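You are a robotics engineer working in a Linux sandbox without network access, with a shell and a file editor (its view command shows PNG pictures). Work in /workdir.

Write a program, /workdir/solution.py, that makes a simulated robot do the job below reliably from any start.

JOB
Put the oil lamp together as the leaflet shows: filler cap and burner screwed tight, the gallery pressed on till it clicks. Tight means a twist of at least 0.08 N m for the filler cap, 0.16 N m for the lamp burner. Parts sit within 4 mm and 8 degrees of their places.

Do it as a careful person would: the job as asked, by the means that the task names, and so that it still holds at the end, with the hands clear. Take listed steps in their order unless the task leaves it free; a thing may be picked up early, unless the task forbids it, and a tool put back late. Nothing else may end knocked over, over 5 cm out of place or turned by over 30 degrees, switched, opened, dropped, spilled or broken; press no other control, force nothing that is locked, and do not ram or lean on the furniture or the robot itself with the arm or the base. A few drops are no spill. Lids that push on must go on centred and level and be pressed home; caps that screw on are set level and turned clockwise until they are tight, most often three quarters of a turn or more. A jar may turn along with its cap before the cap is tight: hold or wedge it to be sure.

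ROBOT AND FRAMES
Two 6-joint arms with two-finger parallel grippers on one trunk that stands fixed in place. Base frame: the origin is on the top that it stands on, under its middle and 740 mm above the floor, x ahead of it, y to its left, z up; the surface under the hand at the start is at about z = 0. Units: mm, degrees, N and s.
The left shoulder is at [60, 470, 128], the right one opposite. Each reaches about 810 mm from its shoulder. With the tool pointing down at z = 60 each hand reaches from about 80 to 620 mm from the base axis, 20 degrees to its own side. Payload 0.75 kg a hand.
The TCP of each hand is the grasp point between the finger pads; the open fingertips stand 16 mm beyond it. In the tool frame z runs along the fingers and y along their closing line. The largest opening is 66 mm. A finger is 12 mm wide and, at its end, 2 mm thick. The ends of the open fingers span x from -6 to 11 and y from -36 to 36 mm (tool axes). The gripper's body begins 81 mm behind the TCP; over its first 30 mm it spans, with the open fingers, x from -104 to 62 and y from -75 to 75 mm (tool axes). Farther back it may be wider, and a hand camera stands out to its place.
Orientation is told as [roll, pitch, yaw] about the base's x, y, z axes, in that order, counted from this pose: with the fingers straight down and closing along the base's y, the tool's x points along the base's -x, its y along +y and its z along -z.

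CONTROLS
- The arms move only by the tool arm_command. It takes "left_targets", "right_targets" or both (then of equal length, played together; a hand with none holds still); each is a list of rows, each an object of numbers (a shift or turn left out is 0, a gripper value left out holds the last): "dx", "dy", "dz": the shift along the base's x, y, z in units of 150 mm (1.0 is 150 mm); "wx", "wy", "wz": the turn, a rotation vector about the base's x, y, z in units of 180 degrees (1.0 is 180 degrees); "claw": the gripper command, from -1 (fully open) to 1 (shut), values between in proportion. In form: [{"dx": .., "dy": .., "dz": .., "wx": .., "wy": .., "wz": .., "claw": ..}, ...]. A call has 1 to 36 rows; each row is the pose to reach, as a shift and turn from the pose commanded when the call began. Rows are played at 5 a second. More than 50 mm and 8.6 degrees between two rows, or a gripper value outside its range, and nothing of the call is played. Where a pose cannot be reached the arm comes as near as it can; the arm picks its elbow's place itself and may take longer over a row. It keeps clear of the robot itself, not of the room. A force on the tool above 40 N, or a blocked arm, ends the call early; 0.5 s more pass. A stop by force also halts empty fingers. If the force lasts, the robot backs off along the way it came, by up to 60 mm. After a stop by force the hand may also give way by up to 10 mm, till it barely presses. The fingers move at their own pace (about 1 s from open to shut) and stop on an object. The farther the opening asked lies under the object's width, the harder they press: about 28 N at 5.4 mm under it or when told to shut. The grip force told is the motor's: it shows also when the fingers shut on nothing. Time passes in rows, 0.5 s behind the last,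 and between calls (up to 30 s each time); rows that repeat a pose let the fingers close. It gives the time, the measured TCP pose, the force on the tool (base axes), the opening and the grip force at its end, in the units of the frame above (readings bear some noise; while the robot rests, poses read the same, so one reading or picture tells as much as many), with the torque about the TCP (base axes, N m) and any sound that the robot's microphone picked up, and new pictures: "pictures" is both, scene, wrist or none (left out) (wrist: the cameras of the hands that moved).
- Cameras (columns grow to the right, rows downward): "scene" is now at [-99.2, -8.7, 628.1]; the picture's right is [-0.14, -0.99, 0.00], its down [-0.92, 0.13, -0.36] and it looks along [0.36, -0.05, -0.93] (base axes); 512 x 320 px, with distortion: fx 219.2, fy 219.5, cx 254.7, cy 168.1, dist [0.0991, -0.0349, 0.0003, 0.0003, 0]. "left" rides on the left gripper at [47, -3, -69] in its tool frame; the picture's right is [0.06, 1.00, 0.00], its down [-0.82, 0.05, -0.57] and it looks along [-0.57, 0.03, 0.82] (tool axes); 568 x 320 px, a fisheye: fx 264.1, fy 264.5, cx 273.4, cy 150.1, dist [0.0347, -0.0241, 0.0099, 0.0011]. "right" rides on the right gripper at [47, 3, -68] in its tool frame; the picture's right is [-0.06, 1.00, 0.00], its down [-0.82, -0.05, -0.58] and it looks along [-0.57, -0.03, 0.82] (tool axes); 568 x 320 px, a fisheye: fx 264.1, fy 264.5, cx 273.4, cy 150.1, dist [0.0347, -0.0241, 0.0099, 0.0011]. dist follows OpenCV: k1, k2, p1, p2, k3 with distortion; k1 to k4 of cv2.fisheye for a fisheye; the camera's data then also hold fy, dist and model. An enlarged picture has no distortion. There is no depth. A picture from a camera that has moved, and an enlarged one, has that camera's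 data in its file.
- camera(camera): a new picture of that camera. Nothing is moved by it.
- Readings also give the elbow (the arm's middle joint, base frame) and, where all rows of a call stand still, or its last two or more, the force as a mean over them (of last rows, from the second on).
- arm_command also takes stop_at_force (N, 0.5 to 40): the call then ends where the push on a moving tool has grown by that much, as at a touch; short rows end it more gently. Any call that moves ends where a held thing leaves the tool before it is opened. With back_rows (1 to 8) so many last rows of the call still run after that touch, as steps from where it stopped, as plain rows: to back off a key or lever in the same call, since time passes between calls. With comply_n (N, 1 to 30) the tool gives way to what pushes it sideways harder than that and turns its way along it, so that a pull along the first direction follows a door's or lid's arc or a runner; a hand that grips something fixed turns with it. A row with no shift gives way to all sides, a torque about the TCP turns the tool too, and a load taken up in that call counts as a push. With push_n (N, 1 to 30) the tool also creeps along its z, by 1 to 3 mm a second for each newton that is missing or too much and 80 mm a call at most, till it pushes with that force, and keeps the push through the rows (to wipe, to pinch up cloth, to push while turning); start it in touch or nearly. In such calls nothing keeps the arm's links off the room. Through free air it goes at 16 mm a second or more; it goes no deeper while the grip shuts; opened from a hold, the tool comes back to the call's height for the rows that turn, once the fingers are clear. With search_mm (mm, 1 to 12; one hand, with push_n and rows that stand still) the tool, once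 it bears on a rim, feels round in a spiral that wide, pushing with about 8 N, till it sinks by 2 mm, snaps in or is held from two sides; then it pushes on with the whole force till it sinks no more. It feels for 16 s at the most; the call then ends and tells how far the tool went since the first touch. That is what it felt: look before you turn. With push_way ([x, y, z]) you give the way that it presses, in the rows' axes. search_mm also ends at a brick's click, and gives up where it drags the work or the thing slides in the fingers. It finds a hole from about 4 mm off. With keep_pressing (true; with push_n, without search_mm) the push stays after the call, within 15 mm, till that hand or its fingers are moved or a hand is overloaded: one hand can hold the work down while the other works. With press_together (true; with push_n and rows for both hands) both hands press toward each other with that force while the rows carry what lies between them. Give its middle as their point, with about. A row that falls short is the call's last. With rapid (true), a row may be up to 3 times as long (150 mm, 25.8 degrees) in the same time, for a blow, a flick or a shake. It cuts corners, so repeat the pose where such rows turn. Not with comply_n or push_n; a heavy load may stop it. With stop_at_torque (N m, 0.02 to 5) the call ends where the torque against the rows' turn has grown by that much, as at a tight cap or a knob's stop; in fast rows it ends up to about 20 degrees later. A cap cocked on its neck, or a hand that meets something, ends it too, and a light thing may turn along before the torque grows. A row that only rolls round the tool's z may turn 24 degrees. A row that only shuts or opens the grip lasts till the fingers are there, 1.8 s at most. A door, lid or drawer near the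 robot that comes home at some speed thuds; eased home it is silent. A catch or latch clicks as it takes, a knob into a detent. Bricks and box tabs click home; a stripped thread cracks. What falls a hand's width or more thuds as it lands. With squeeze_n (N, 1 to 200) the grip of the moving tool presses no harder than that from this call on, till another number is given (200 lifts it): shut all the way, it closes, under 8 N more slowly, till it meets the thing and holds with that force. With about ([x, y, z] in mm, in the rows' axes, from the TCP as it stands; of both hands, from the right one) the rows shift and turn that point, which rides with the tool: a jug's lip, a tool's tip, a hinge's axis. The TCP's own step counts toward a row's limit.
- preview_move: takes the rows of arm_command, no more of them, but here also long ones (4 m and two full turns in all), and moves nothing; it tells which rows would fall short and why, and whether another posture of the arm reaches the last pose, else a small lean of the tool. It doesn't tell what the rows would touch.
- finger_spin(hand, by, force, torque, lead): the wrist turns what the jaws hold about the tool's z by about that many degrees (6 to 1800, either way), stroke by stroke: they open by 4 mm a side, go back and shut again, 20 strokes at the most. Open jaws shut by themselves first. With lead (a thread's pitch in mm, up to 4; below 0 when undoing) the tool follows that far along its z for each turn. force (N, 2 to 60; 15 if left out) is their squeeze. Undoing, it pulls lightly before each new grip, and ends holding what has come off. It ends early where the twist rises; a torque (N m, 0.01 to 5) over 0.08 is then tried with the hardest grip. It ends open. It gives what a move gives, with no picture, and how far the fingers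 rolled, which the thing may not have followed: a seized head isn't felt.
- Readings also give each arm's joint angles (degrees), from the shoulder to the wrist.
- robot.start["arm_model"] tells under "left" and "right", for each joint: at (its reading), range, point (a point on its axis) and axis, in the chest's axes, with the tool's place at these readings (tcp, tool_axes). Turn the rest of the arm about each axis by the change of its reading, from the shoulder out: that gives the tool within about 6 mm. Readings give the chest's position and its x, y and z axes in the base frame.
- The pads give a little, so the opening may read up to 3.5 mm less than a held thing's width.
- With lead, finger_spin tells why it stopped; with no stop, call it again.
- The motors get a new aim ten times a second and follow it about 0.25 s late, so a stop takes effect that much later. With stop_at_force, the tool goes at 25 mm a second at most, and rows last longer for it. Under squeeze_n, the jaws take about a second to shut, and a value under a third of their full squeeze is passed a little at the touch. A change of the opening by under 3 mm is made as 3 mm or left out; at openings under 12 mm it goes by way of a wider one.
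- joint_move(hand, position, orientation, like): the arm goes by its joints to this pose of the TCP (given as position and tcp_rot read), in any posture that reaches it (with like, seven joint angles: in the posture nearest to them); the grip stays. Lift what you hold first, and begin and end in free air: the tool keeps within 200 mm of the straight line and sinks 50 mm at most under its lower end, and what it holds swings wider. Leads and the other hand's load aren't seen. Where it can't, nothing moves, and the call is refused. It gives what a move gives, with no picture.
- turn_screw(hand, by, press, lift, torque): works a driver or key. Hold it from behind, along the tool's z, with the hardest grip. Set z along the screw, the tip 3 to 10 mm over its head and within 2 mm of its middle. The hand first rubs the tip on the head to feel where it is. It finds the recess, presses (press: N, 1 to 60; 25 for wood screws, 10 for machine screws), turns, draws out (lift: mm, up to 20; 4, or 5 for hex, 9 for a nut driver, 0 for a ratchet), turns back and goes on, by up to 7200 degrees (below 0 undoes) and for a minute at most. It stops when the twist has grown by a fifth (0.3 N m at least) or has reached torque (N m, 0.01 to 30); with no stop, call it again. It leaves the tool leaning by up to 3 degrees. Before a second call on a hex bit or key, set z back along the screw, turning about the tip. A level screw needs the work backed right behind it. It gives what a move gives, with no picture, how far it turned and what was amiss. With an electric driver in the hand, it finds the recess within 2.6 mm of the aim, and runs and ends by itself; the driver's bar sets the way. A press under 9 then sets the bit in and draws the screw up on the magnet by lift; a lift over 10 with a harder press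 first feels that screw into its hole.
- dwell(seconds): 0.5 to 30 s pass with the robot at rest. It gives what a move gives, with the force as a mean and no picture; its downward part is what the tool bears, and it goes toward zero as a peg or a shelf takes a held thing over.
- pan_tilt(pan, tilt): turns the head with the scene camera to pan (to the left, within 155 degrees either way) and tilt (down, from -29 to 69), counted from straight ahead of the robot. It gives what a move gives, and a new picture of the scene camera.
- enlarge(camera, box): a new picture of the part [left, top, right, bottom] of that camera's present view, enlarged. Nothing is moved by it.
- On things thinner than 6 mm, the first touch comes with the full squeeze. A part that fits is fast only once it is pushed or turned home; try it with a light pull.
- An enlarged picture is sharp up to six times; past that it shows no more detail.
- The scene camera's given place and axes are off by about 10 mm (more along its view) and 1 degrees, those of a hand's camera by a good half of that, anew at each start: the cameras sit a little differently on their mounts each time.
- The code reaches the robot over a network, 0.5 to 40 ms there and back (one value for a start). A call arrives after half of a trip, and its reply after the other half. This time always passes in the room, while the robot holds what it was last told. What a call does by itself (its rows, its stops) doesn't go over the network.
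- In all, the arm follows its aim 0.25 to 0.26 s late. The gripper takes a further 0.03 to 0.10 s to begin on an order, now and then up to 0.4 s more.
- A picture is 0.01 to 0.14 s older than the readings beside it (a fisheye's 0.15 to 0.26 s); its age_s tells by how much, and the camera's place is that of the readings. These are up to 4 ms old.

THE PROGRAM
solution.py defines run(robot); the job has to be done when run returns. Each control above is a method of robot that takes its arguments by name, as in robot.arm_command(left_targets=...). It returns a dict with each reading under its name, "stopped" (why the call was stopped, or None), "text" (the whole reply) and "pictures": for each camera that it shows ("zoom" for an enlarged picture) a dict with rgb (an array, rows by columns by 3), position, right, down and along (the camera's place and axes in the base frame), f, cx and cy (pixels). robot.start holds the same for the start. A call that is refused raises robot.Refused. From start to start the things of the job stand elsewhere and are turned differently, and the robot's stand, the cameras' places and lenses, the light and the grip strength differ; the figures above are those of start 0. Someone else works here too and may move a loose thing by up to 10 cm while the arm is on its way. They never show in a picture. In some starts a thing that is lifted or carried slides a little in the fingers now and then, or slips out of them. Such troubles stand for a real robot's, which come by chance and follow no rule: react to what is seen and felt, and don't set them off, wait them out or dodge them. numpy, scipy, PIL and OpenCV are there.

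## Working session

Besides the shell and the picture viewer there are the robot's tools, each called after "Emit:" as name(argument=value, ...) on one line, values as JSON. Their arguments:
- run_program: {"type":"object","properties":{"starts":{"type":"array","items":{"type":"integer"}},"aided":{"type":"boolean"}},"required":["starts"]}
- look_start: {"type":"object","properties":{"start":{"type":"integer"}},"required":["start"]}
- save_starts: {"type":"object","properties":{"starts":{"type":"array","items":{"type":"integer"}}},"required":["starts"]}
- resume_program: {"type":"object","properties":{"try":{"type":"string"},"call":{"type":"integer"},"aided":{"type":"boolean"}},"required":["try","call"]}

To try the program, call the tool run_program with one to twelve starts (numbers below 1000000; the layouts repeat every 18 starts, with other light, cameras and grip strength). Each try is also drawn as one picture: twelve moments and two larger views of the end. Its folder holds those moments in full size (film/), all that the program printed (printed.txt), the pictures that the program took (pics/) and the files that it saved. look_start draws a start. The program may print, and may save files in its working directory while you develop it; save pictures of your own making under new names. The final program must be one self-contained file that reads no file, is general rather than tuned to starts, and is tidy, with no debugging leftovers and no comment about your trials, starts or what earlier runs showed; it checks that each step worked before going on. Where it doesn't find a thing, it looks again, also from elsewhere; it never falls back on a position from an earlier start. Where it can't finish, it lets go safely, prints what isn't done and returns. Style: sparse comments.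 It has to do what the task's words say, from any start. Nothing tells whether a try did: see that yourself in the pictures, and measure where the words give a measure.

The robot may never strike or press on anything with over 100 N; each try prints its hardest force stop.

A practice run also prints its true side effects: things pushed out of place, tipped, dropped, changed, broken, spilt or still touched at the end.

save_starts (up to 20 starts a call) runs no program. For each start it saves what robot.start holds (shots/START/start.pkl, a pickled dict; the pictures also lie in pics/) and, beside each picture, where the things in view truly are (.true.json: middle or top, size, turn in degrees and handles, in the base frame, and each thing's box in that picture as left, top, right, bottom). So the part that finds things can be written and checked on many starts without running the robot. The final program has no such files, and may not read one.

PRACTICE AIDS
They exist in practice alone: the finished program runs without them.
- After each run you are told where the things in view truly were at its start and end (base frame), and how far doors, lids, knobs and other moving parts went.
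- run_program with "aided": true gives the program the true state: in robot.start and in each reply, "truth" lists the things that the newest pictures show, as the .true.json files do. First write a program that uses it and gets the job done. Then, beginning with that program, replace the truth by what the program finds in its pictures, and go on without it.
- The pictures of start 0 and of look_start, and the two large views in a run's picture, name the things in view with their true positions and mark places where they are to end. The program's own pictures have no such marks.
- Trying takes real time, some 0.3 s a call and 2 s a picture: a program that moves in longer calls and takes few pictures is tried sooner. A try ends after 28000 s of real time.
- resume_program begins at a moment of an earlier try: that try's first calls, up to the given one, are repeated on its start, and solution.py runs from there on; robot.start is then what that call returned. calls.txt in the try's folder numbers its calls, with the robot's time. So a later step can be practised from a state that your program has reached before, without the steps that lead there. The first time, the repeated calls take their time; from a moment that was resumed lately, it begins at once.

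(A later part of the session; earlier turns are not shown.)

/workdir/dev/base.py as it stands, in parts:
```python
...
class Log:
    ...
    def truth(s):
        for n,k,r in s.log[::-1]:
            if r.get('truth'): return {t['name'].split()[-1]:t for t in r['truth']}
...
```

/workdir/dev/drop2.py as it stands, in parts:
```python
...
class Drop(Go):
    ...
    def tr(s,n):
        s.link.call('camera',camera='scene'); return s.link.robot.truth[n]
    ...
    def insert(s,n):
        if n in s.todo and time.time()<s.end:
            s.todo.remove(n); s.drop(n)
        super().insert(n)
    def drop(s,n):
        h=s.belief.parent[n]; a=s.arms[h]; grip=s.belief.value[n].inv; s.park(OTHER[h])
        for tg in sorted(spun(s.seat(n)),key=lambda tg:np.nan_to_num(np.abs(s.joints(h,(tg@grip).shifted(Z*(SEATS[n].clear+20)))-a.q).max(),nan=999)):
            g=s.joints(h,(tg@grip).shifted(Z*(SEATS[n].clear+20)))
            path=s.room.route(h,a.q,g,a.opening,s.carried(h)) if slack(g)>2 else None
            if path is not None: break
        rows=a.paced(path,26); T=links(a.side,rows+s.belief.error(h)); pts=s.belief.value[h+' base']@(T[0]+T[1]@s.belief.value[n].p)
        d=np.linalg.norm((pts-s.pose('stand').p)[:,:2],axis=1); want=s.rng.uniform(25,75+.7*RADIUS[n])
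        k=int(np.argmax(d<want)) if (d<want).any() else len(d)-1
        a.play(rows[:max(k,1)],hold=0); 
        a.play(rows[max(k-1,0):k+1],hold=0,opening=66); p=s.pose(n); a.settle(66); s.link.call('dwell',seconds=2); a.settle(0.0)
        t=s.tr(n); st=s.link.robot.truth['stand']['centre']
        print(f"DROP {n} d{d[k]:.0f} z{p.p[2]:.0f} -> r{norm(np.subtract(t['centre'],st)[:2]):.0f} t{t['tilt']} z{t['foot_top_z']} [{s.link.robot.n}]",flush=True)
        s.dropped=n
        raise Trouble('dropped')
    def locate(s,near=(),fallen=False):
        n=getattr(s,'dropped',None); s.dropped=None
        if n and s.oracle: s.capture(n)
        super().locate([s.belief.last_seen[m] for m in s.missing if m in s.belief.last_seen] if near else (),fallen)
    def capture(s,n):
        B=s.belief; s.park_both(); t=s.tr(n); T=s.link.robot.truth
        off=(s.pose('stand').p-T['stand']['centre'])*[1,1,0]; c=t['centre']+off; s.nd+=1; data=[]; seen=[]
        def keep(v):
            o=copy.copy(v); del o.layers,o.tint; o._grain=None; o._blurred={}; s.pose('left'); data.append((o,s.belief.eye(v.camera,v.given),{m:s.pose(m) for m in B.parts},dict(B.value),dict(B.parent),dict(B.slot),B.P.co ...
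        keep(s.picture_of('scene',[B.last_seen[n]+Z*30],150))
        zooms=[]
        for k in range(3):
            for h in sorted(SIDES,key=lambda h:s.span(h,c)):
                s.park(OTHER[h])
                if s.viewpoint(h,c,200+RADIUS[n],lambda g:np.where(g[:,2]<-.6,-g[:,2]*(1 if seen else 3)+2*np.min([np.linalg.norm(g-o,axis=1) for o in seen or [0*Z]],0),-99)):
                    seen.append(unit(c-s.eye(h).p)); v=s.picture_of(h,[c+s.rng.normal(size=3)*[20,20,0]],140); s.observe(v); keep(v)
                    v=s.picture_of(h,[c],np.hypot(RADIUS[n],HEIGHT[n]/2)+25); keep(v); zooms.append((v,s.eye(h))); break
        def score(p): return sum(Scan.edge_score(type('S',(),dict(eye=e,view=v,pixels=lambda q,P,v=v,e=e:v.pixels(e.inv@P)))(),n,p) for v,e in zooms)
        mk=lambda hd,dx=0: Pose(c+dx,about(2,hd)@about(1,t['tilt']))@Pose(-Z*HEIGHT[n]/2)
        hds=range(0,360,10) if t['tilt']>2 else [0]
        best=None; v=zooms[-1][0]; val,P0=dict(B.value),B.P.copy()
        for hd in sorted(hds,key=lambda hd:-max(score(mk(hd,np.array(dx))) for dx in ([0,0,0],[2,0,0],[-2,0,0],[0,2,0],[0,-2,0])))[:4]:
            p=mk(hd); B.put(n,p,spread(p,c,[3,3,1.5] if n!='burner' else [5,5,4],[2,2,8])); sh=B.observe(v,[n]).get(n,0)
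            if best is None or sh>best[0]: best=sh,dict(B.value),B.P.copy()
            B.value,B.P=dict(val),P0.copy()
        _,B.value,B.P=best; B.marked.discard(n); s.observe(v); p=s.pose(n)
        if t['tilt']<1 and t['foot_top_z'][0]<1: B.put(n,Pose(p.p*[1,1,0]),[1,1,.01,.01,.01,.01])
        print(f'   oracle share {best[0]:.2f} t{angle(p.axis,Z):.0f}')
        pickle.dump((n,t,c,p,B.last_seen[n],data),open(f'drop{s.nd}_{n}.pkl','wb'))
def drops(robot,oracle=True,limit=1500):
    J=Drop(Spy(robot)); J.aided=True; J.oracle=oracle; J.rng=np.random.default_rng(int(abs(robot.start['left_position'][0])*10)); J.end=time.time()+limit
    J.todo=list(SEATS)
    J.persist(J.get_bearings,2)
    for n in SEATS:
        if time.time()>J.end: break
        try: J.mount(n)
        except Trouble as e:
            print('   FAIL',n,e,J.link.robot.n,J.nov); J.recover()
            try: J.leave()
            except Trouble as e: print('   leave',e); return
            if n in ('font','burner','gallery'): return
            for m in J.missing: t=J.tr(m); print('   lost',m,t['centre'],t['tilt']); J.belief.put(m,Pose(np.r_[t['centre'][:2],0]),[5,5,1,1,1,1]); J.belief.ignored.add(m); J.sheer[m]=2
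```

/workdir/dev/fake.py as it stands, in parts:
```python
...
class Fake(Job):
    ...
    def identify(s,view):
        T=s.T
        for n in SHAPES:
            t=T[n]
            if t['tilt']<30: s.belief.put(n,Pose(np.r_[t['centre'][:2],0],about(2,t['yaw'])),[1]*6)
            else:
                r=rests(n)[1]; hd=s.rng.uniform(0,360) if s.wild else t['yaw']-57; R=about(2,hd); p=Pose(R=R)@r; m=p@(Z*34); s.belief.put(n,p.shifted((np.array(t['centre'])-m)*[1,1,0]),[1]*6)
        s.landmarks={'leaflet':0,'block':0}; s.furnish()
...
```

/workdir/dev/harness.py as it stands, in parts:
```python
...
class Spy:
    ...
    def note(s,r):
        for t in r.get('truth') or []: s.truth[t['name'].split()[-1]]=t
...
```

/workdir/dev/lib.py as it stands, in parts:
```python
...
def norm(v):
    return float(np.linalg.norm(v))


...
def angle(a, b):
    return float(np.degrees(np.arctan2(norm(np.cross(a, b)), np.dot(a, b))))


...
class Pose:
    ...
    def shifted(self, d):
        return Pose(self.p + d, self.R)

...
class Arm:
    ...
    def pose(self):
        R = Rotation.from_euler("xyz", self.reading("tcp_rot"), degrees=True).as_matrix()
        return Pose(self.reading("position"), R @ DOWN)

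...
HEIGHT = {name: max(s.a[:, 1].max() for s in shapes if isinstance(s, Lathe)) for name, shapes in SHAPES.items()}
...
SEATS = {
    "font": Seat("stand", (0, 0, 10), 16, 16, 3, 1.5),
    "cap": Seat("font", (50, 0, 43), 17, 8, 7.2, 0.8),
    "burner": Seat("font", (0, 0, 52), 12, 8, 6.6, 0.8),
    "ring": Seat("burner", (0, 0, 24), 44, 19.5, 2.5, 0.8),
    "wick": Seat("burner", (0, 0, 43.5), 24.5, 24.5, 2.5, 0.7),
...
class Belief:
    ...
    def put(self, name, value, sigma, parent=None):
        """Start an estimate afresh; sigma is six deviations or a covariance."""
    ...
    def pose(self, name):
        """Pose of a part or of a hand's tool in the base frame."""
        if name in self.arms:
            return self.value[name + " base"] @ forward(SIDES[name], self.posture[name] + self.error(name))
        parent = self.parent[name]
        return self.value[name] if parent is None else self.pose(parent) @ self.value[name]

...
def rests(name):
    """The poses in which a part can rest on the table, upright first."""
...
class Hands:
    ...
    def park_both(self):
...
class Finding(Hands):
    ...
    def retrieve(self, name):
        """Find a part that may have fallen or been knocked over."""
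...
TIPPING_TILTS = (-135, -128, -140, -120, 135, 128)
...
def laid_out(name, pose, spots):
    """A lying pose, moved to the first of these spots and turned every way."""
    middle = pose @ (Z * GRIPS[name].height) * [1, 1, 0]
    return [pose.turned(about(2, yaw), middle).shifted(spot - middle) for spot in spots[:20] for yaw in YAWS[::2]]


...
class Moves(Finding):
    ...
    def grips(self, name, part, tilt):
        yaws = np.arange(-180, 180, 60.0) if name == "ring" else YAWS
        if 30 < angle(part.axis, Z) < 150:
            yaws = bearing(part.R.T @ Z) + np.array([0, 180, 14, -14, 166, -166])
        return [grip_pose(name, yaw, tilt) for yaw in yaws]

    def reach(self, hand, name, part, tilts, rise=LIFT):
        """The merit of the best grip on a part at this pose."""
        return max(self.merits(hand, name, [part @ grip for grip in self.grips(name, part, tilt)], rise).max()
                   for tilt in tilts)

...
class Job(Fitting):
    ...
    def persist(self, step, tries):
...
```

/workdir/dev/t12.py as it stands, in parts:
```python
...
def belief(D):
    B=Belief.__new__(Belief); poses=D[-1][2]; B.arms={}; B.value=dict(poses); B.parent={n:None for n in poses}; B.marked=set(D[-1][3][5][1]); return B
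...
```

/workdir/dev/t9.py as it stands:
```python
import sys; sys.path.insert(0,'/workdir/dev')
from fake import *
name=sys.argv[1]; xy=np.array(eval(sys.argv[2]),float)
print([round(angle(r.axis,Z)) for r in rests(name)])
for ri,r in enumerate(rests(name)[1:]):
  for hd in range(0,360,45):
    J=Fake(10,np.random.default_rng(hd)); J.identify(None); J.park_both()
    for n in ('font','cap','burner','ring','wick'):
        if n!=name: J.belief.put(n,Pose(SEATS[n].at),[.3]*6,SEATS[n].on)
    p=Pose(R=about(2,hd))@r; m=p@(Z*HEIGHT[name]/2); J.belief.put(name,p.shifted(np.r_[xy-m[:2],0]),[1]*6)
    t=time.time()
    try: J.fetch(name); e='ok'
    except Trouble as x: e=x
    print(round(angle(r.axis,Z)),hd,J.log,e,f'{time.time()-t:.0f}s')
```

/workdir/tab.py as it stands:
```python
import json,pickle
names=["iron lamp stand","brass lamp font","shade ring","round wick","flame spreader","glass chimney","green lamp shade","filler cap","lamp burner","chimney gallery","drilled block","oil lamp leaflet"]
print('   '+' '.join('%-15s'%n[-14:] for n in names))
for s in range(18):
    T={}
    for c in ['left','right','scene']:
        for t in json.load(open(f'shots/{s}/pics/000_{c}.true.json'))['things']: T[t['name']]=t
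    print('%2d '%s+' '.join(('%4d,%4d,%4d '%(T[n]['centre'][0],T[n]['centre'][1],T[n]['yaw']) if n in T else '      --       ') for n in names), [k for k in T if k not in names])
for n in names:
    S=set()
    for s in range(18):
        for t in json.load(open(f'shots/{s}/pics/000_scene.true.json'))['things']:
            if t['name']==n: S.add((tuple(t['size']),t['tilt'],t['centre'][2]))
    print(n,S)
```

```bash
cd /workdir && cat dev/harness.py dev/fake.py; cat src/50_room.py
```

```text
import sys,os,pickle,time,copy
import lib
from lib import *
np.set_printoptions(precision=1,suppress=True,linewidth=200)
SPY=[None]
class Spy:
    def __init__(s,robot,n=0):
        SPY[0]=s
        s.r=robot; s.start=robot.start; s.Refused=robot.Refused; s.n=n; s.truth={}; s.note(robot.start); s.f=open('calls.log','w'); s.last=robot.start
    def note(s,r):
        for t in r.get('truth') or []: s.truth[t['name'].split()[-1]]=t
    def __getattr__(s,name):
        def call(**k):
            r=getattr(s.r,name)(**k); s.note(r)
            s.n+=1
            h=k.get('hand') or ('left' if 'left_targets' in k else 'right' if 'right_targets' in k else None)
            o={a:(len(b) if 'targets' in a else b) for a,b in k.items() if a!='box'}
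            extra=[l for l in r['text'].split('\n') if not l.startswith(('left_','right_','left joints','right joints','chest','head pan','time:','pictures','truth')) and l.strip()] if 'time' in r else ''
            if name=='dwell': extra=[f'{a[0]} F{r[a+"_wrist_force"][2]} T{r[a+"_torque"][2]}' for a in ('left','right')]
            print(s.n,name,o,*([r['time'],r[h+'_position'],r[h+'_tcp_rot'],'F',r[h+'_wrist_force'],'T',r[h+'_torque'],'o',r[h+'_opening'],r[h+'_finger_force']] if h else []),extra,file=s.f,flush=True)
            s.extra=extra
            if extra and name!='dwell' and 'torque grew' not in extra[0] and 'left the tool' not in extra[0] and extra!=['heard: snap']: print('   >>',s.n,name,' | '.join(extra)[:400])
            return r
        return call
_play=Arm.play
def play(s,path,*a,**k):
    b,l=s.q,s.lead.copy(); r=_play(s,path,*a,**k)
    if not r and not k.get('touching'): pickle.dump((s.name,b,l,np.array(path),s.q,s.lead.copy(),s.load),open('moves.pkl','ab'))
    return r
Arm.play=play
def overlay(B,v,names,shares):
    im=v.rgb.copy(); eye=B.eye(v.camera,v.given)
    for n in names:
        P,T=B.outline(v,n,7)
        for p in v.pixels((eye.inv@B.pose(n))@P): cv2.circle(im,tuple(np.round(p*8).astype(int)),7,(255,0,255) if shares.get(n,0)>=.4 else (255,0,0),-1,cv2.LINE_AA,3)
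    cv2.putText(im,' '.join(f'{a[:3]}{b*100:.0f}' for a,b in shares.items()),(2,14),0,.45,(255,255,0))
    return im
def make(Base):
  class Dev(Base):
    nov=0; keep=True
    def observe(s,v,names=None,**k):
        B=s.belief; os.makedirs('ov',exist_ok=True); s.nov+=1
        if s.keep:
            o=copy.copy(v); del o.layers,o.tint; o._grain=None; o._blurred={}
            pickle.dump((o,names,dict(B.value),dict(B.parent),dict(B.slot),B.P.copy(),dict(B.posture),(B.mount,set(B.marked),set(B.ignored)),{a:b for a,b in s.link.state.items() if a!='pictures'}),open(f'ov/{s.nov:03d}.pkl','wb'))
        sh=super().observe(v,names,**k)
        cv2.imwrite(f'ov/{s.nov:03d}.jpg',overlay(B,v,B.parts if names is None else names,sh)[...,::-1])
        print(f'   ov{s.nov} {v.camera} f{v.f:.0f}',' '.join(f'{a[:3]}{b*100:.0f}' for a,b in sh.items()),file=s.link.robot.f,flush=True)
        return sh
    def from_truth(s,head=102):
        T=s.link.robot.truth
        for n in SHAPES:
            if n in T and n!='burner': s.belief.put(n,Pose(np.r_[T[n]['centre'][:2],0]),[1,1,.01,.01,.01,.01])
        t=T['block']; s.room.furniture.append((Pose(t['centre'],about(2,t['yaw'])),np.array(t['size'])/2))
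        t=T['leaflet']; s.room.furniture.append((Pose(t['centre'],about(2,t['yaw'])),np.array(t['size'])/2))
        t=T['burner']; R=about(2,head)@about(1,t['tilt']); s.belief.put('burner',Pose(np.array(t['centre'])-34*R[:,2],R),[3,3,1,1,1,5])
    def say(s,h,tag=''):
        a=s.arms[h]; p=s.pose(h); print(f'[{s.link.robot.n}] {tag}',p.p,'tilt %.1f'%angle(p.axis,-Z),'F',a.reading('wrist_force'),'T',a.reading('torque').round(2).tolist(),'o',a.opening,a.reading('finger_force'))
    def true(s,*names):
        r=s.link.call('camera',camera='scene'); T=s.link.robot.truth
        for n in names:
            t=T[n]; est=''
            if n in s.belief.value: p=s.pose(n); est=f"est {p@(Z*HEIGHT[n]/2)} tilt {angle(p.axis,Z):.1f}"
            print('   truth',n,t['centre'],'yaw',t['yaw'],'tilt',t['tilt'],t['foot_top_z'],est)
    def checkpoint(s,name):
        spy=s.link.robot; s.link.robot=None
        pickle.dump((s.__dict__,spy.n,spy.truth),open(f'ck_{name}.pkl','wb')); s.link.robot=spy; print('CHECKPOINT',name,'call',spy.n,'time',s.link.state['time'])
    @classmethod
    def resume(c,robot,path):
        s=c.__new__(c); d,n,T=pickle.load(open('/workdir/runs/'+path,'rb')); s.__dict__.update(d); s.link.robot=Spy(robot,n); s.link.robot.truth={**T,**s.link.robot.truth}
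        s.link.state.update({k:v for k,v in robot.start.items() if k!='pictures'})
        for a in s.arms.values():
            if 'aim' not in a.__dict__: a.aim=forward(a.side,a.q+a.give(a.q)[0]+a.__dict__.pop('lead'))
        return s
  return Dev
"""Kinematic stand-in: checks planning on the layouts, no pictures."""
import sys,json,glob; sys.path.insert(0,'/workdir/dev')
from harness import *
import lib
class Robot:
    class Refused(Exception): pass
    def __init__(s,i): s.start=pickle.load(open(f'/workdir/shots/{i}/start.pkl','rb'))
def setq(a,q):
    p=forward(a.side,q); S=a.link.state
    S[a.name+'_position']=p.p+a.shoulder; S[a.name+'_tcp_rot']=Rotation.from_matrix(p.R@DOWN).as_euler('xyz',degrees=True)
    S[a.name+'_joint angles']=np.insert(q,2,0); a.aim=p
def fplay(a,path,hold=2,opening=None,**k):
    setq(a,path[-1]); a.link.rows+=len(path)
    if opening is not None: a.link.state[a.name+'_opening']=opening
def fsettle(a,opening=None,**k):
    if opening is not None: a.link.state[a.name+'_opening']=opening
def froll(a,deg,step,**k):
    q=a.q; q[5]-=a.side*deg; setq(a,q)
Arm.play=fplay; Arm.settle=fsettle; Arm.roll=froll; Arm.send=lambda *a,**k:None
class Fake(Job):
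    def __init__(s,i,rng=None,wild=False):
        super().__init__(Robot(i)); s.wild=wild; s.link.rows=0; s.log=[]; s.rng=rng
        T={}
        for f in glob.glob(f'/workdir/runs/03[67]_start{i+18}/tiles.pkl'): T=pickle.load(open(f,'rb'))[1]
        s.T=T
        if rng:
            for h in SIDES:
                s.belief.value[h+' joints']=rng.normal(size=6)*[.3,.4,.4,1.5,2,2]
                s.belief.value[h+' base']=s.belief.value[h+' base'].shifted(rng.normal(size=3)*[6,3,2])
    def overview(s,pan): return None
    def identify(s,view):
        T=s.T
        for n in SHAPES:
            t=T[n]
            if t['tilt']<30: s.belief.put(n,Pose(np.r_[t['centre'][:2],0],about(2,t['yaw'])),[1]*6)
            else:
                r=rests(n)[1]; hd=s.rng.uniform(0,360) if s.wild else t['yaw']-57; R=about(2,hd); p=Pose(R=R)@r; m=p@(Z*34); s.belief.put(n,p.shifted((np.array(t['centre'])-m)*[1,1,0]),[1]*6)
        s.landmarks={'leaflet':0,'block':0}; s.furnish()
    def landmark(s,n,h):
        c=np.array(s.T[n]['centre'],float)
        return c if n=='block' else np.array([[c[0]-93,c[1]+y,0] for y in (-210,0,220)])
    def picture(s,*a): return None
    def observe(s,v,names=None): return {n:1 for n in s.belief.parts}
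    def refresh(s): return False
    def find_fingers(s,h): return 1
    def mark(s,n): s.belief.marked.add(n)
    def creep(s,hand,goal,line,point=(0,0,0),push=5):
        s.glide(hand,goal); return 0
    def shut(s,hand,n):
        s.arms[hand].settle=lambda *a,**k:None; s.link.state[hand+'_opening']=hold(n,angle((s.pose(hand).inv@s.pose(n)).axis,-Z)).width-1.5
        r=super().shut(hand,n); del s.arms[hand].settle; return r
    def move_clear(s,n):
        s.log.append('CLEAR'); super().move_clear(n)
    def set_down(s,n,t):
        super().set_down(n,t); s.put_at=s.pose(n)
    def retrieve(s,n):
        p=s.put_at; m=Z*HEIGHT[n]/2; r=min(rests(n),key=lambda r:abs(angle(r.axis,Z)-angle(p.axis,Z))).turned(about(2,bearing(p.axis)),0)
        s.belief.put(n,r.shifted((p@m-r@m)*[1,1,0]),[1]*6)
    def take(s,n,plan):
        s.log.append(f'{n[:3]}:{plan.hand[0].upper()}{angle(plan.grip.axis,-Z):.0f}'); super().take(n,plan)
    def watch(s,h,n):
        r=super().watch(h,n); s.log[-1]+='' if r else '(blind)'; return r
    def press(s,*a): pass
    def stroke(s,hand,n):
        sp=s.roll_room(hand,n)[0]-25; s.arms[hand].roll(max(sp,0),8); s.turned=getattr(s,'turned',0)+max(sp,0); s.k=getattr(s,'k',0)+1
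        if s.turned>1080: s.log[-1]+=f'x{s.k}e{s.arms[hand].q[2]:.0f}'; s.turned=s.k=0; return True
        return False
    def tighten(s,*a): return 1
    def snap(s,n):
        h=super().snap(n); s.link.heard='snap'; s.log[-1]+=f'+{h[0]}{angle(s.pose(h).axis,-Z):.0f}'; return h
    def check_seat(s,h,n): s.belief.put(n,Pose(SEATS[n].at,s.belief.value[n].R),[.3]*6,SEATS[n].on)
HEAD={}
if __name__=='__main__':
    import io,contextlib
    seed=int(sys.argv[1])
    for i in map(int,sys.argv[2:]):
        t=time.time(); J=Fake(i,np.random.default_rng(seed*100+i),seed>=10); o=io.StringIO()
        with contextlib.redirect_stdout(o): J.assemble()
        print(i,f'{time.time()-t:.0f}s',J.link.rows,' '.join(J.log),*[l for l in o.getvalue().split('\n') if l and 'is on' not in l and 'put together' not in l][:4],flush=True)


# ---------------------------------------------------------------- keeping clear

def rod(a, b, r0, r1, count):
    return np.linspace(np.r_[a, r0], np.r_[b, r1], count)


def distance_table(shapes):
    """Signed distance to a part over (radius, height), at 0.5 mm."""
    solid = np.zeros((640, 300), np.uint8)
    for shape in shapes:
        if isinstance(shape, Lathe) and not shape.at.any():
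            cv2.fillPoly(solid, [np.round((shape.a + [0, 70]) * 2).astype(np.int32)], 1)
    return (cv2.distanceTransform(1 - solid, cv2.DIST_L2, 5) - cv2.distanceTransform(solid, cv2.DIST_L2, 5)) / 2


ELBOW_ROOM = 612.0
TABLES = {name: distance_table(shapes) for name, shapes in SHAPES.items()}
PALM = np.vstack([rod((0, -58, -97), (0, 58, -97), 21, 21, 7), rod((0, 0, -125), (0, 0, -200), 30, 34, 4),
                  rod((51, 0, -78), (25, 0, -90), 13, 9, 3),
                  *[rod((-30, y, -115), (-92, y, -115), 22, 22, 3) for y in (-10, 10)]])


def body_distance(points):
    """Distance to the space that the robot keeps free round its mast and round the feet of its arms."""
    def column(across, top):
        return np.where(np.minimum(across, z - top) > 0, np.hypot(across, z - top), np.maximum(across, z - top))

    x, y, z = np.moveaxis(points, -1, 0)
    aside = np.abs(y) - 470
    return np.min([column(np.hypot(x - 2, y) - 60, 46), column(np.hypot(x - 30 + 0.31 * z, y) - 24, 700),
                   column(np.hypot(x - x.clip(-150, 82), aside) - 108, 88),
                   column(np.hypot(x - 60, aside) - 60, 155)], 0)


def box_distance(box, points):
    pose, half = box
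    out = np.abs(pose.inv @ points) - half
    return np.linalg.norm(np.maximum(out, 0), axis=-1) + np.minimum(out.max(-1), 0)


def parking(hand):
    return Pose((210, 460 * SIDES[hand], 270), DOWN)


def hand_balls(opening):
    """The gripper as balls (x, y, z, radius) in the tool's frame."""
    y = opening / 2
    finger = np.vstack([rod((-2, y + 1.5, 14.5), (-9, y + 5, -15), 1.5, 4, 6),
                        rod((7, y + 1.5, 14.5), (13, y + 5, -15), 1.5, 4, 6),
                        rod((-11, y + 7, -28), (-18, y + 12, -60), 7, 12, 3),
                        rod((14, y + 7, -28), (17, y + 12, -60), 7, 12, 3)])
    return np.vstack([finger, finger * [1, -1, 1, 1], PALM])


def part_balls(name):
    """Points on a part's outside, in its own frame."""
    profile = SHAPES[name][0].a
    rim = cv2.convexHull(np.vstack([profile, profile * [0, 1]]).astype(np.float32))[:, 0]
    rim = np.vstack([np.linspace(a, b, int(norm(b - a) / 20) + 1, endpoint=False)
                     for a, b in zip(rim, np.roll(rim, -1, 0))])
    kept = []
    for r, z in rim[np.argsort(-rim[:, 0] + 0.01 * rim[:, 1])]:
        if r > 1 and all(np.hypot(r - a, z - b) > 8 for a, b in kept):
            kept.append((r, z))
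    return np.array([np.r_[r * heading(a) + z * Z, 1] for r, z in kept
                     for a in np.linspace(0, 360, int(r / 3) + 6, endpoint=False)])


class Room:
    """Clearances, and paths that keep them."""

    def __init__(self, belief):
        self.belief = belief
        self.furniture = {}

    def balls(self, hand, q, opening, carried=(), true=True):
        """Centres and radii of an arm's balls at joint readings q, as it truly stands or as the robot takes it to."""
        B = self.belief
        local = np.vstack([hand_balls(opening)] + [np.c_[pose @ b[:, :3], b[:, 3]]
                                                   for name, pose in carried for b in [part_balls(name)]])
        base = B.value[hand + " base"] if true else Pose(B.arms[hand].shoulder)
        tcp, R, points, _ = links(SIDES[hand], np.atleast_2d(q) + true * B.error(hand))
        f = np.linspace(0, 1, 7)[:-1, None]
        elbow, wrist = points[:, None, 2], points[:, None, 3]
        centres = np.concatenate([tcp[:, None] + local[:, :3] @ np.swapaxes(R, 1, 2),
                                  elbow + f * (wrist - elbow), elbow * (1 - f[1:4])], 1)
        return base @ centres, np.r_[local[:, 3], [42] * 6, [35] * 3]

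    def distance(self, points, skip=()):
        """Distance from points to the nearest thing, up to 60 mm."""
        B = self.belief
        flat = points.reshape(-1, 3)
        d = np.minimum(flat[:, 2], ELBOW_ROOM - np.abs(flat[:, 1])).clip(max=60)
        for name in B.parts:
            if name in skip or B.holder(name):
                continue
            local = B.pose(name).inv @ flat
            r = np.hypot(local[:, 0], local[:, 1])
            near = np.flatnonzero((r < RADIUS[name] + 60) & (local[:, 2] > -60) & (local[:, 2] < HEIGHT[name] + 60))
            at = np.round(np.c_[local[near, 2] + 70, r[near]] * 2).astype(int)
            d[near] = np.minimum(d[near], TABLES[name][at[:, 0], at[:, 1]])
        for box in self.furniture.values():
            d = np.minimum(d, box_distance(box, flat))
        return d.reshape(points.shape[:-1])

    def free(self, spots, skip):
        """Width of bare table round each spot."""
        B = self.belief
        things = [(B.pose(name) @ (Z * HEIGHT[name] / 2), max(RADIUS[name], HEIGHT[name] / 2.5))
                  for name in B.parts if name != skip and not B.holder(name)]
        d = np.min([np.linalg.norm((spots - p)[:, :2], axis=1) - r for p, r in things] + [body_distance(spots)], 0)
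        for box in self.furniture.values():
            d = np.minimum(d, box_distance(box, spots))
        return d

    def clearance(self, hand, q, opening, carried=(), skip=(), tips=True, alone=False):
        """The least clearance of an arm at each set of joint readings; if alone, with the other one parked."""
        q = np.atleast_2d(q)
        valid = slack(q) > 0
        out = np.full(len(q), -99.0)
        if not valid.any():
            return out
        centres, radii = self.balls(hand, q[valid], opening, carried)
        d = self.distance(centres, list(skip) + [name for name, _ in carried])
        d = np.where(d < 60, d - radii + (0 if tips else 6 * (radii < 4.1)), 60).min(1)
        other = self.belief.arms[OTHER[hand]]
        rest = parking(other.name)
        posture = self.belief.joints(other.name, rest.p, rest.R) if alone else other.q
        places, sizes = self.balls(other.name, posture, other.opening)
        solid = np.c_[places[0], sizes + 10]
        reach, sizes = centres[:, :-4], radii[:-4]
        body = (body_distance(reach) - sizes).min(1)
        if body.min() < 70:
            read, widths = self.balls(hand, q[valid], opening, true=False)
            d = np.minimum.reduce([d, body + 6, (body_distance(read) - widths)[:, :-4].min(1)])
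        low, high = reach.min((0, 1)) - 70, reach.max((0, 1)) + 70
        for ball in solid[((solid[:, :3] + solid[:, 3:] > low) & (solid[:, :3] - solid[:, 3:] < high)).all(1)]:
            d = np.minimum(d, (np.linalg.norm(reach - ball[:3], axis=2) - sizes).min(1) - ball[3])
        upper = np.linalg.norm(reach[:, :-5, None] - centres[:, None, -3:], axis=3).min(2)
        out[valid] = np.minimum(d, (upper - sizes[:-5]).min(1) - 35)
        return out

    def routes(self, hand, start, goal, level, high):
        """Joint paths from start to goal, the direct ones first; if high, first those over anything on the table."""
        side = SIDES[hand]
        (_, R0, a, _), (_, R1, b, _) = links(side, start), links(side, goal)
        ends = np.array([[bearing(w), np.hypot(w[0], w[1]), w[2]] for w in (a[3], b[3])])
        turn = unrot(R1 @ R0.T)[2] if level else 0
        turn += 360 * round((side * (goal[5] - start[5] - goal[0] + start[0]) - turn) / 360)
        rest = unrot(about(2, -turn) @ R1 @ R0.T)
        t = np.r_[np.zeros(6), np.linspace(0, 1, 41), np.ones(6)]
        R = about(2, turn * t) @ Rotation.from_rotvec(np.radians(rest) * t[:, None]).as_matrix() @ R0
        low = ends[:, 2].min()
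        liked = 270 - low if high and norm((b[3] - a[3])[:2]) > 80 else 0
        bounds = [(0, 600), (0, 430), (0, 340), (0, 250), (260, 600), (330, 600)]
        options = {(rise, *ends[:, 1].clip(*bound)) for rise in (0, 30, 60, 100, 140, 190, 250) for bound in bounds}
        for rise, *radii in sorted(options, key=lambda o: abs(o[0] - liked) + 0.5 * np.abs(ends[:, 1] - o[1:]).max()):
            up = np.c_[ends[:, 0], radii, np.maximum(ends[:, 2], low + rise)]
            far = np.linalg.norm(ends[:, 1:], axis=1).clip(595, 605)
            up[:, 1] = np.minimum(up[:, 1], np.sqrt(np.maximum(far ** 2 - up[:, 2] ** 2, 1)))
            az, r, z = np.vstack([np.linspace(ends[0], up[0], 7)[:-1], np.linspace(*up, 41),
                                  np.linspace(up[1], ends[1], 7)[1:]]).T
            wrist = np.c_[r * np.cos(np.radians(az)), r * np.sin(np.radians(az)), z]
            path = inverse(side, wrist + HAND * R[..., 2], R)
            if not level:
                down = path[:, 1] + path[:, 2]
                pitch = start[[1, 2, 4]].sum() * (1 - t) + goal[[1, 2, 4]].sum() * t - down
                path[:, 3:] = start[3:] + t[:, None] * (goal - start)[3:]
                path[:, 4] = np.clip(pitch, min(start[4], goal[4], 20), max(start[4], goal[4], 122))
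            if np.all(slack(path) > min(1, slack(start) - 0.5)) and np.abs(np.diff(path, axis=0)).max() < 30:
                yield path

    def route(self, hand, start, goal, opening, carried=(), margin=18.0, alone=False):
        """The first clear path; one that keeps the load level if there is any."""
        for share in (1.0, 0.4):
            for level in (True, False) if carried else (False, True):
                for path in self.routes(hand, start, goal, level, not carried):
                    clear = self.clearance(hand, np.clip(path, LIMITS[:, 0] + 0.01, LIMITS[:, 1] - 0.01),
                                           opening, carried, alone=alone)
                    tcp = links(SIDES[hand], path)[0]
                    steps = np.linalg.norm(np.diff(tcp, axis=0), axis=1) + np.abs(np.diff(path[:, 5]))
                    way = np.r_[0, np.cumsum(steps)]
                    wanted = np.minimum(clear[0] + 0.1 * share * way, clear[-1] + 0.1 * share * (way[-1] - way))
                    if clear[-1] < -6:
                        return None
                    if np.all(clear > np.minimum(margin * share, wanted) - 2):
                        return path
        return None
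```

```bash
cd /workdir && export OMP_NUM_THREADS=1 OPENBLAS_NUM_THREADS=1; (timeout 240 python3 -u dev/t9.py spreader 178,90 > /tmp/a1 2>&1 &  timeout 240 python3 -u dev/t9.py cap 178,90 > /tmp/a2 2>&1; wait); cat /tmp/a1 /tmp/a2 | cut -c1-150
```

```text
[0, 80, 180]
80 0 ['spr:L80', 'spr:L54'] ok 3s
80 45 ['spr:L54'] ok 0s
80 90 ['spr:L54'] ok 0s
80 135 ['spr:L54'] ok 0s
80 180 ['spr:L54'] ok 0s
80 225 ['spr:L54'] ok 0s
80 270 ['spr:L70'] ok 0s
80 315 ['spr:L80', 'spr:R54'] ok 3s
180 0 ['CLEAR', 'CLEAR', 'CLEAR', 'CLEAR', 'CLEAR'] no way to take the spreader 60s
180 45 ['CLEAR', 'CLEAR', 'CLEAR', 'CLEAR', 'CLEAR'] no way to take the spreader 56s
180 90 ['CLEAR', 'CLEAR', 'CLEAR', 'CLEAR', 'CLEAR'] no way to take the spreader 59s
[0, 90, 180]
90 0 [] no hand reaches the cap's place 0s
90 45 [] no hand reaches the cap's place 0s
90 90 [] no hand reaches the cap's place 0s
90 135 [] no hand reaches the cap's place 0s
90 180 [] no hand reaches the cap's place 0s
90 225 [] no hand reaches the cap's place 0s
90 270 [] no hand reaches the cap's place 0s
90 315 [] no hand reaches the cap's place 0s
180 0 [] no hand reaches the cap's place 0s
180 45 [] no hand reaches the cap's place 0s
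180 90 [] no hand reaches the cap's place 0s
180 135 [] no hand reaches the cap's place 0s
180 180 [] no hand reaches the cap's place 0s
180 225 [] no hand reaches the cap's place 0s
180 270 [] no hand reaches the cap's place 0s
180 315 [] no hand reaches the cap's place 0s
```

```bash
cd /workdir && python3 - <<'E'
s=open('dev/drop2.py').read()
a=s.index("    def locate(s,near=()"); b=s.index("    def capture(s,n):")
s=s[:a]+'''    def retrieve(s,n):
        t=time.time(); k=s.link.robot.n; s.nex=0
        try: super().retrieve(n)
        finally:
            T=s.tr(n); e=''
            if n in s.belief.value:
                off=(s.pose('stand').p-s.link.robot.truth['stand']['centre'])*[1,1,0]
                e=f"d{norm(s.pose(n)@(Z*HEIGHT[n]/2)-off-T['centre']):.0f} t{angle(s.pose(n).axis,Z):.0f}"
            print(f"  retr {n[:3]} x{s.nex} t{T['tilt']} {e} [{k}-{s.link.robot.n}]",flush=True)
    def examine(s,n,p,span):
        s.nex+=1; r=super().examine(n,p,span); s.note('examine',n,p,span,r); return r
'''+s[s.index("def drops(robot"):]
s=s.replace("    J.persist(J.get_bearings,2)\n","    J.persist(J.get_bearings,2); J.persist(J.draw_stand_near,3)\n").replace("oracle=True,limit=1500","limit=1800").replace("J.oracle=oracle; ","")
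s=s.replace("        s.dropped=n\n","")
open('dev/drop3.py','w').write(s)
E
cat > solution.py <<'E'
import sys; sys.path.insert(0,'/workdir/dev')
from drop3 import *
def run(robot): drops(robot)
E
tail -22 dev/drop3.py; python3 tab.py | cut -c1-200
```

```text
        try: super().retrieve(n)
        finally:
            T=s.tr(n); e=''
            if n in s.belief.value:
                off=(s.pose('stand').p-s.link.robot.truth['stand']['centre'])*[1,1,0]
                e=f"d{norm(s.pose(n)@(Z*HEIGHT[n]/2)-off-T['centre']):.0f} t{angle(s.pose(n).axis,Z):.0f}"
            print(f"  retr {n[:3]} x{s.nex} t{T['tilt']} {e} [{k}-{s.link.robot.n}]",flush=True)
    def examine(s,n,p,span):
        s.nex+=1; r=super().examine(n,p,span); s.note('examine',n,p,span,r); return r
def drops(robot,limit=1800):
    J=Drop(Spy(robot)); J.aided=True; J.rng=np.random.default_rng(int(abs(robot.start['left_position'][0])*10)); J.end=time.time()+limit
    J.todo=list(SEATS)
    J.persist(J.get_bearings,2); J.persist(J.draw_stand_near,3)
    for n in SEATS:
        if time.time()>J.end: break
        try: J.mount(n)
        except Trouble as e:
            print('   FAIL',n,e,J.link.robot.n,J.nov); J.recover()
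            try: J.leave()
            except Trouble as e: print('   leave',e); return
            if n in ('font','burner','gallery'): return
            for m in J.missing: t=J.tr(m); print('   lost',m,t['centre'],t['tilt']); J.belief.put(m,Pose(np.r_[t['centre'][:2],0]),[5,5,1,1,1,1]); J.belief.ignored.add(m); J.sheer[m]=2
   ron lamp stand  rass lamp font  shade ring      round wick      flame spreader  glass chimney   een lamp shade  filler cap      lamp burner     himney gallery  drilled block   l lamp leaflet 
 0  244,  -6, -98   114, 200, -25   308, 244,-100    99,-141, -26   379,-199, 174    92,-231, -21   352,-330, 121   367, -88,  21   235,-176, 160   212,-393, -97   383,  80, -90   554, 183, -94  []
 1  175,  60, -88   -26, 303,  95   196, 338, -83   354, -52, -55   202, -69,  84  -159, -80,  72   227,-208,  96    49,  68,-126    22,-105,-152    30,-291,-161   283, 180, -90   456, 340, -92  []
 2  166,  43, -88    68, 289,  86   238, 289, -92  -133,  53, -58    25, 124, -21   328,  20,-177   275,-266, 145   150, -97,  52   323, -67, 148    38,-137,-170   283, 180, -90   460, 273, -90  []
 3  234,  68, -10   185, 272, 152   384, 269, -98   462, -13, 112   380, 152,-176   531, -45,-143   485,-220, 176   279, -64, 146   296,-360, -66   350,-182,  56   433, 130, -90   593, 242, -90  []
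 4  315,  -9,  -2   190, 286, -93   390, 345,-162   518, -97,-116   437,  70,  85   185, -99,   0   445,-316, 104   464, -74,  97   292,-366, -66    62,-187, 177   433, 130, -90   611, 270, -90  []
 5  316, -46, -89   209, 153, -19   406, 272, -10   441, -75, -97   421, 104,  43   218,-294,  44   490,-294,  20   463,  26,  37   140,-124, -91   566,-143,-123   483,  80, -90   641, 299, -89  []
 6  363,  50, -90   140, 133,-160   466, 326,-101   490,  31, 174   568,  39,  11   268,-129,-107   482,-237,-154   404, -92,  34   206, -40,  17   315,-284, 172   483, 180, -90   652, 328, -90  []
 7  368,  53, -91   156, 111,  78   394, 367, 173   251,-141,  10   308, 174, -96   486, -80,  97   412,-274, -15   316, -79,  13   176,-105, -83   528,  22,  38   483, 180, -90   662, 320, -90  []
 8  282,  84,-104   229, 334, -58   413, 348, -94   274,-322,-137   300,-112, -65   422, -28,  95   514,-144,  80   446,  33,-125   392,-114,  56   169,-150, -39   433, 180, -90   599, 248, -89  []
 9  456,  51, -98   299, 259, -83   466, 321, -11   225,-222,-151   312, 113, 122   422,-143,   9   452,-273, 106   215,  70, 150   338, -82,  50   290,  10, 142   483, 180, -90   662, 320, -90  []
10  313,   0, -90   102, 207, 179   270, 253,  12   172,  66,  39   430, -63, 136   512, -79, 130   358,-221,  89   188,  -2,  23   131,-242,-101   139, -81,  13   433, 130, -90   583, 286, -88  []
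11  374, -63, -89   301, 133, -86   460, 227, -81   462,-214,  17   188, -85,-172   579, -85,   8   402,-330,  62   233,  22,-135    73,-149, -72   233,-227, 165   483,  80, -90   656, 194, -93  []
12  339, -66, -87   252, 219,  79   428, 209, -83   170,-211,-173   127,   2, -82   388,-389, -26   603,-218, 160   349,-281,-102   508, -53,  73   211,-295, 140   483,  80, -90   659, 172, -91  []
13  363,  50, -90   150, 267,-130   365, 310,-102   261, -88, -75   496,  84,-161   433, -99, -22   190,-243, 121   328, 201,  93   582, -30,  38   406,-260, -47   483, 180, -90   662, 320, -90  []
14  326,   1, -87   206, 294,-104   409, 306, -95   221,-114,  26   589, -72,  17   476, -33,-139   375,-239, -44   164,  66, 124   123,-142, -73   103,-238, 153   433, 130, -90   610, 263, -88  []
15  175,   4, -79   145, 247, -91   308, 262, -91   342,  54, 119   245,-170, -65   453,  28, -69   344,-288,  65   -22, -92,  74   143,-246,-142   409,-106, 102   333, 130, -90   501, 321, -91  []
16  176, -17,-167    55, 244, -60   246, 265,-103   302, -65, -76   368,-153,-103   450, -96, -28   261,-297, -54   -80,-142, -90    20,-118,-120   110,-273,  79   333,  80, -90   485, 253, -90  []
17  259, 116, -93   186, 299, 107   364, 352, -91    65, 143, 134   524,  71,-133   419, 109, -30   403,-163,  -1   142,-140,-166   230, -59,  65   181,-224,  50   383, 230, -90   545, 374, -89  []
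iron lamp stand {((160.0, 160.0, 26.0), 0, 13.0)}
brass lamp font {((132.0, 132.0, 60.0), 0, 30.0)}
shade ring {((126.0, 126.0, 12.0), 0, 6.0)}
round wick {((22.0, 21.0, 26.0), 0, 13.0)}
flame spreader {((19.0, 19.0, 32.0), 0, 16.0)}
glass chimney {((50.0, 48.0, 150.0), 0, 75.0)}
green lamp shade {((117.0, 117.0, 88.0), 0, 44.0)}
filler cap {((25.0, 25.0, 15.0), 0, 8.0)}
lamp burner {((44.0, 58.0, 68.0), 0, 34.0), ((44.0, 58.0, 68.0), 109, 14.0)}
chimney gallery {((52.0, 52.0, 28.0), 0, 14.0)}
drilled block {((40.0, 40.0, 20.0), 0, 10.0)}
oil lamp leaflet {((420.0, 193.0, 265.0), 0, 133.0)}
```

```bash
cd /workdir && export OMP_NUM_THREADS=1 OPENBLAS_NUM_THREADS=1; cat > dev/t15.py <<'E'
import sys; sys.path.insert(0,'/workdir/dev')
from fake import *
name=sys.argv[1]; xy=np.array(eval(sys.argv[2]),float)
J=Fake(10,np.random.default_rng(0)); J.identify(None); J.park_both()
for n in ('font','cap','burner','ring','wick'):
    if n!=name: J.belief.put(n,Pose(SEATS[n].at),[.3]*6,SEATS[n].on)
p=rests(name)[-1]; m=p@(Z*HEIGHT[name]/2); J.belief.put(name,p.shifted(np.r_[xy-m[:2],0]),[1]*6)
part=J.pose(name); ly=rests(name)[1].shifted(np.r_[xy,0])
for t in TIPPING_TILTS:
    g=J.grips(name,part,t)[0]; g2=J.grips(name,ly,t)
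    print(t,J.reach('left',name,part,[t]),(part@g).p[2],max(J.reach('left',name,l,[t]) for l in laid_out(name,ly,[np.r_[xy,0]])),[(round((ly@k).p[2],1),round(angle((ly@k).axis,-Z))) for k in g2[:2]])
E
python3 dev/t15.py spreader 178,90; grep -n "def rests" -A22 src/*.py
```

```text
-135 3.887317822494186 21.242640687119284 -inf [(np.float64(12.0), 55), (np.float64(-0.5), 145)]
-128 3.856708768297512 20.176921017110757 -inf [(np.float64(13.0), 48), (np.float64(-1.0), 152)]
-140 3.9192212799313637 21.966037159011183 -inf [(np.float64(11.3), 60), (np.float64(-0.0), 140)]
-120 -inf 18.901923788646684 3.4365921795509884 [(np.float64(13.9), 40), (np.float64(-1.5), 160)]
135 3.8661046190585964 17.494974746830586 -inf [(np.float64(0.2), 145), (np.float64(12.7), 55)]
128 -inf 16.000464022995132 3.167586947606752 [(np.float64(-0.2), 152), (np.float64(13.7), 48)]
src/45_scan.py:39:def rests(name):
src/45_scan.py-40-    """The poses in which a part can rest on the table, upright first."""
src/45_scan.py-41-    profile = np.vstack([shape.a for shape in SHAPES[name]])
src/45_scan.py-42-    rim = cv2.convexHull(np.vstack([profile, profile * [-1, 1]]).astype(np.float32))[:, 0].astype(float)
src/45_scan.py-43-    poses = [Pose()]
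src/45_scan.py-44-    for a, b in zip(rim, np.roll(rim, -1, 0)):
src/45_scan.py-45-        out = unit([b[1] - a[1], a[0] - b[0]])
src/45_scan.py-46-        tilt = np.degrees(np.arctan2(out[0], -out[1]))
src/45_scan.py-47-        balance = (np.array([0, 0.45 * HEIGHT[name]]) - a) @ unit(b - a)
src/45_scan.py-48-        if out[0] > -1e-6 and 45 < abs(tilt) < 150 and norm(b - a) > 10 and -2 < balance < norm(b - a) + 2:
src/45_scan.py-49-            poses.append(Pose(Z * (out @ a), about(1, abs(tilt))))
src/45_scan.py-50-    return poses + [Pose(Z * HEIGHT[name], about(1, 180))] * (name != "burner")
src/45_scan.py-51-
src/45_scan.py-52-
src/45_scan.py-53-class Scan:
src/45_scan.py-54-    """Tells the table from what stands on it, and matches the parts' silhouettes against that."""
src/45_scan.py-55-
src/45_scan.py-56-    def __init__(self, view, eye):
src/45_scan.py-57-        self.view, self.eye = view, eye
src/45_scan.py-58-        logs = np.log(cv2.GaussianBlur(view.rgb.astype(np.float32), (0, 0), 0.9) + 8)
src/45_scan.py-59-        colour = logs @ np.float32([[1 / 3, 1, -1], [1 / 3, 0, 2], [1 / 3, -1, -1]])
src/45_scan.py-60-        coarse = colour[::8, ::8]
src/45_scan.py-61-        ground = self.ground(np.dstack(np.meshgrid(*(np.arange(n)[::8] for n in view.size))))
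```

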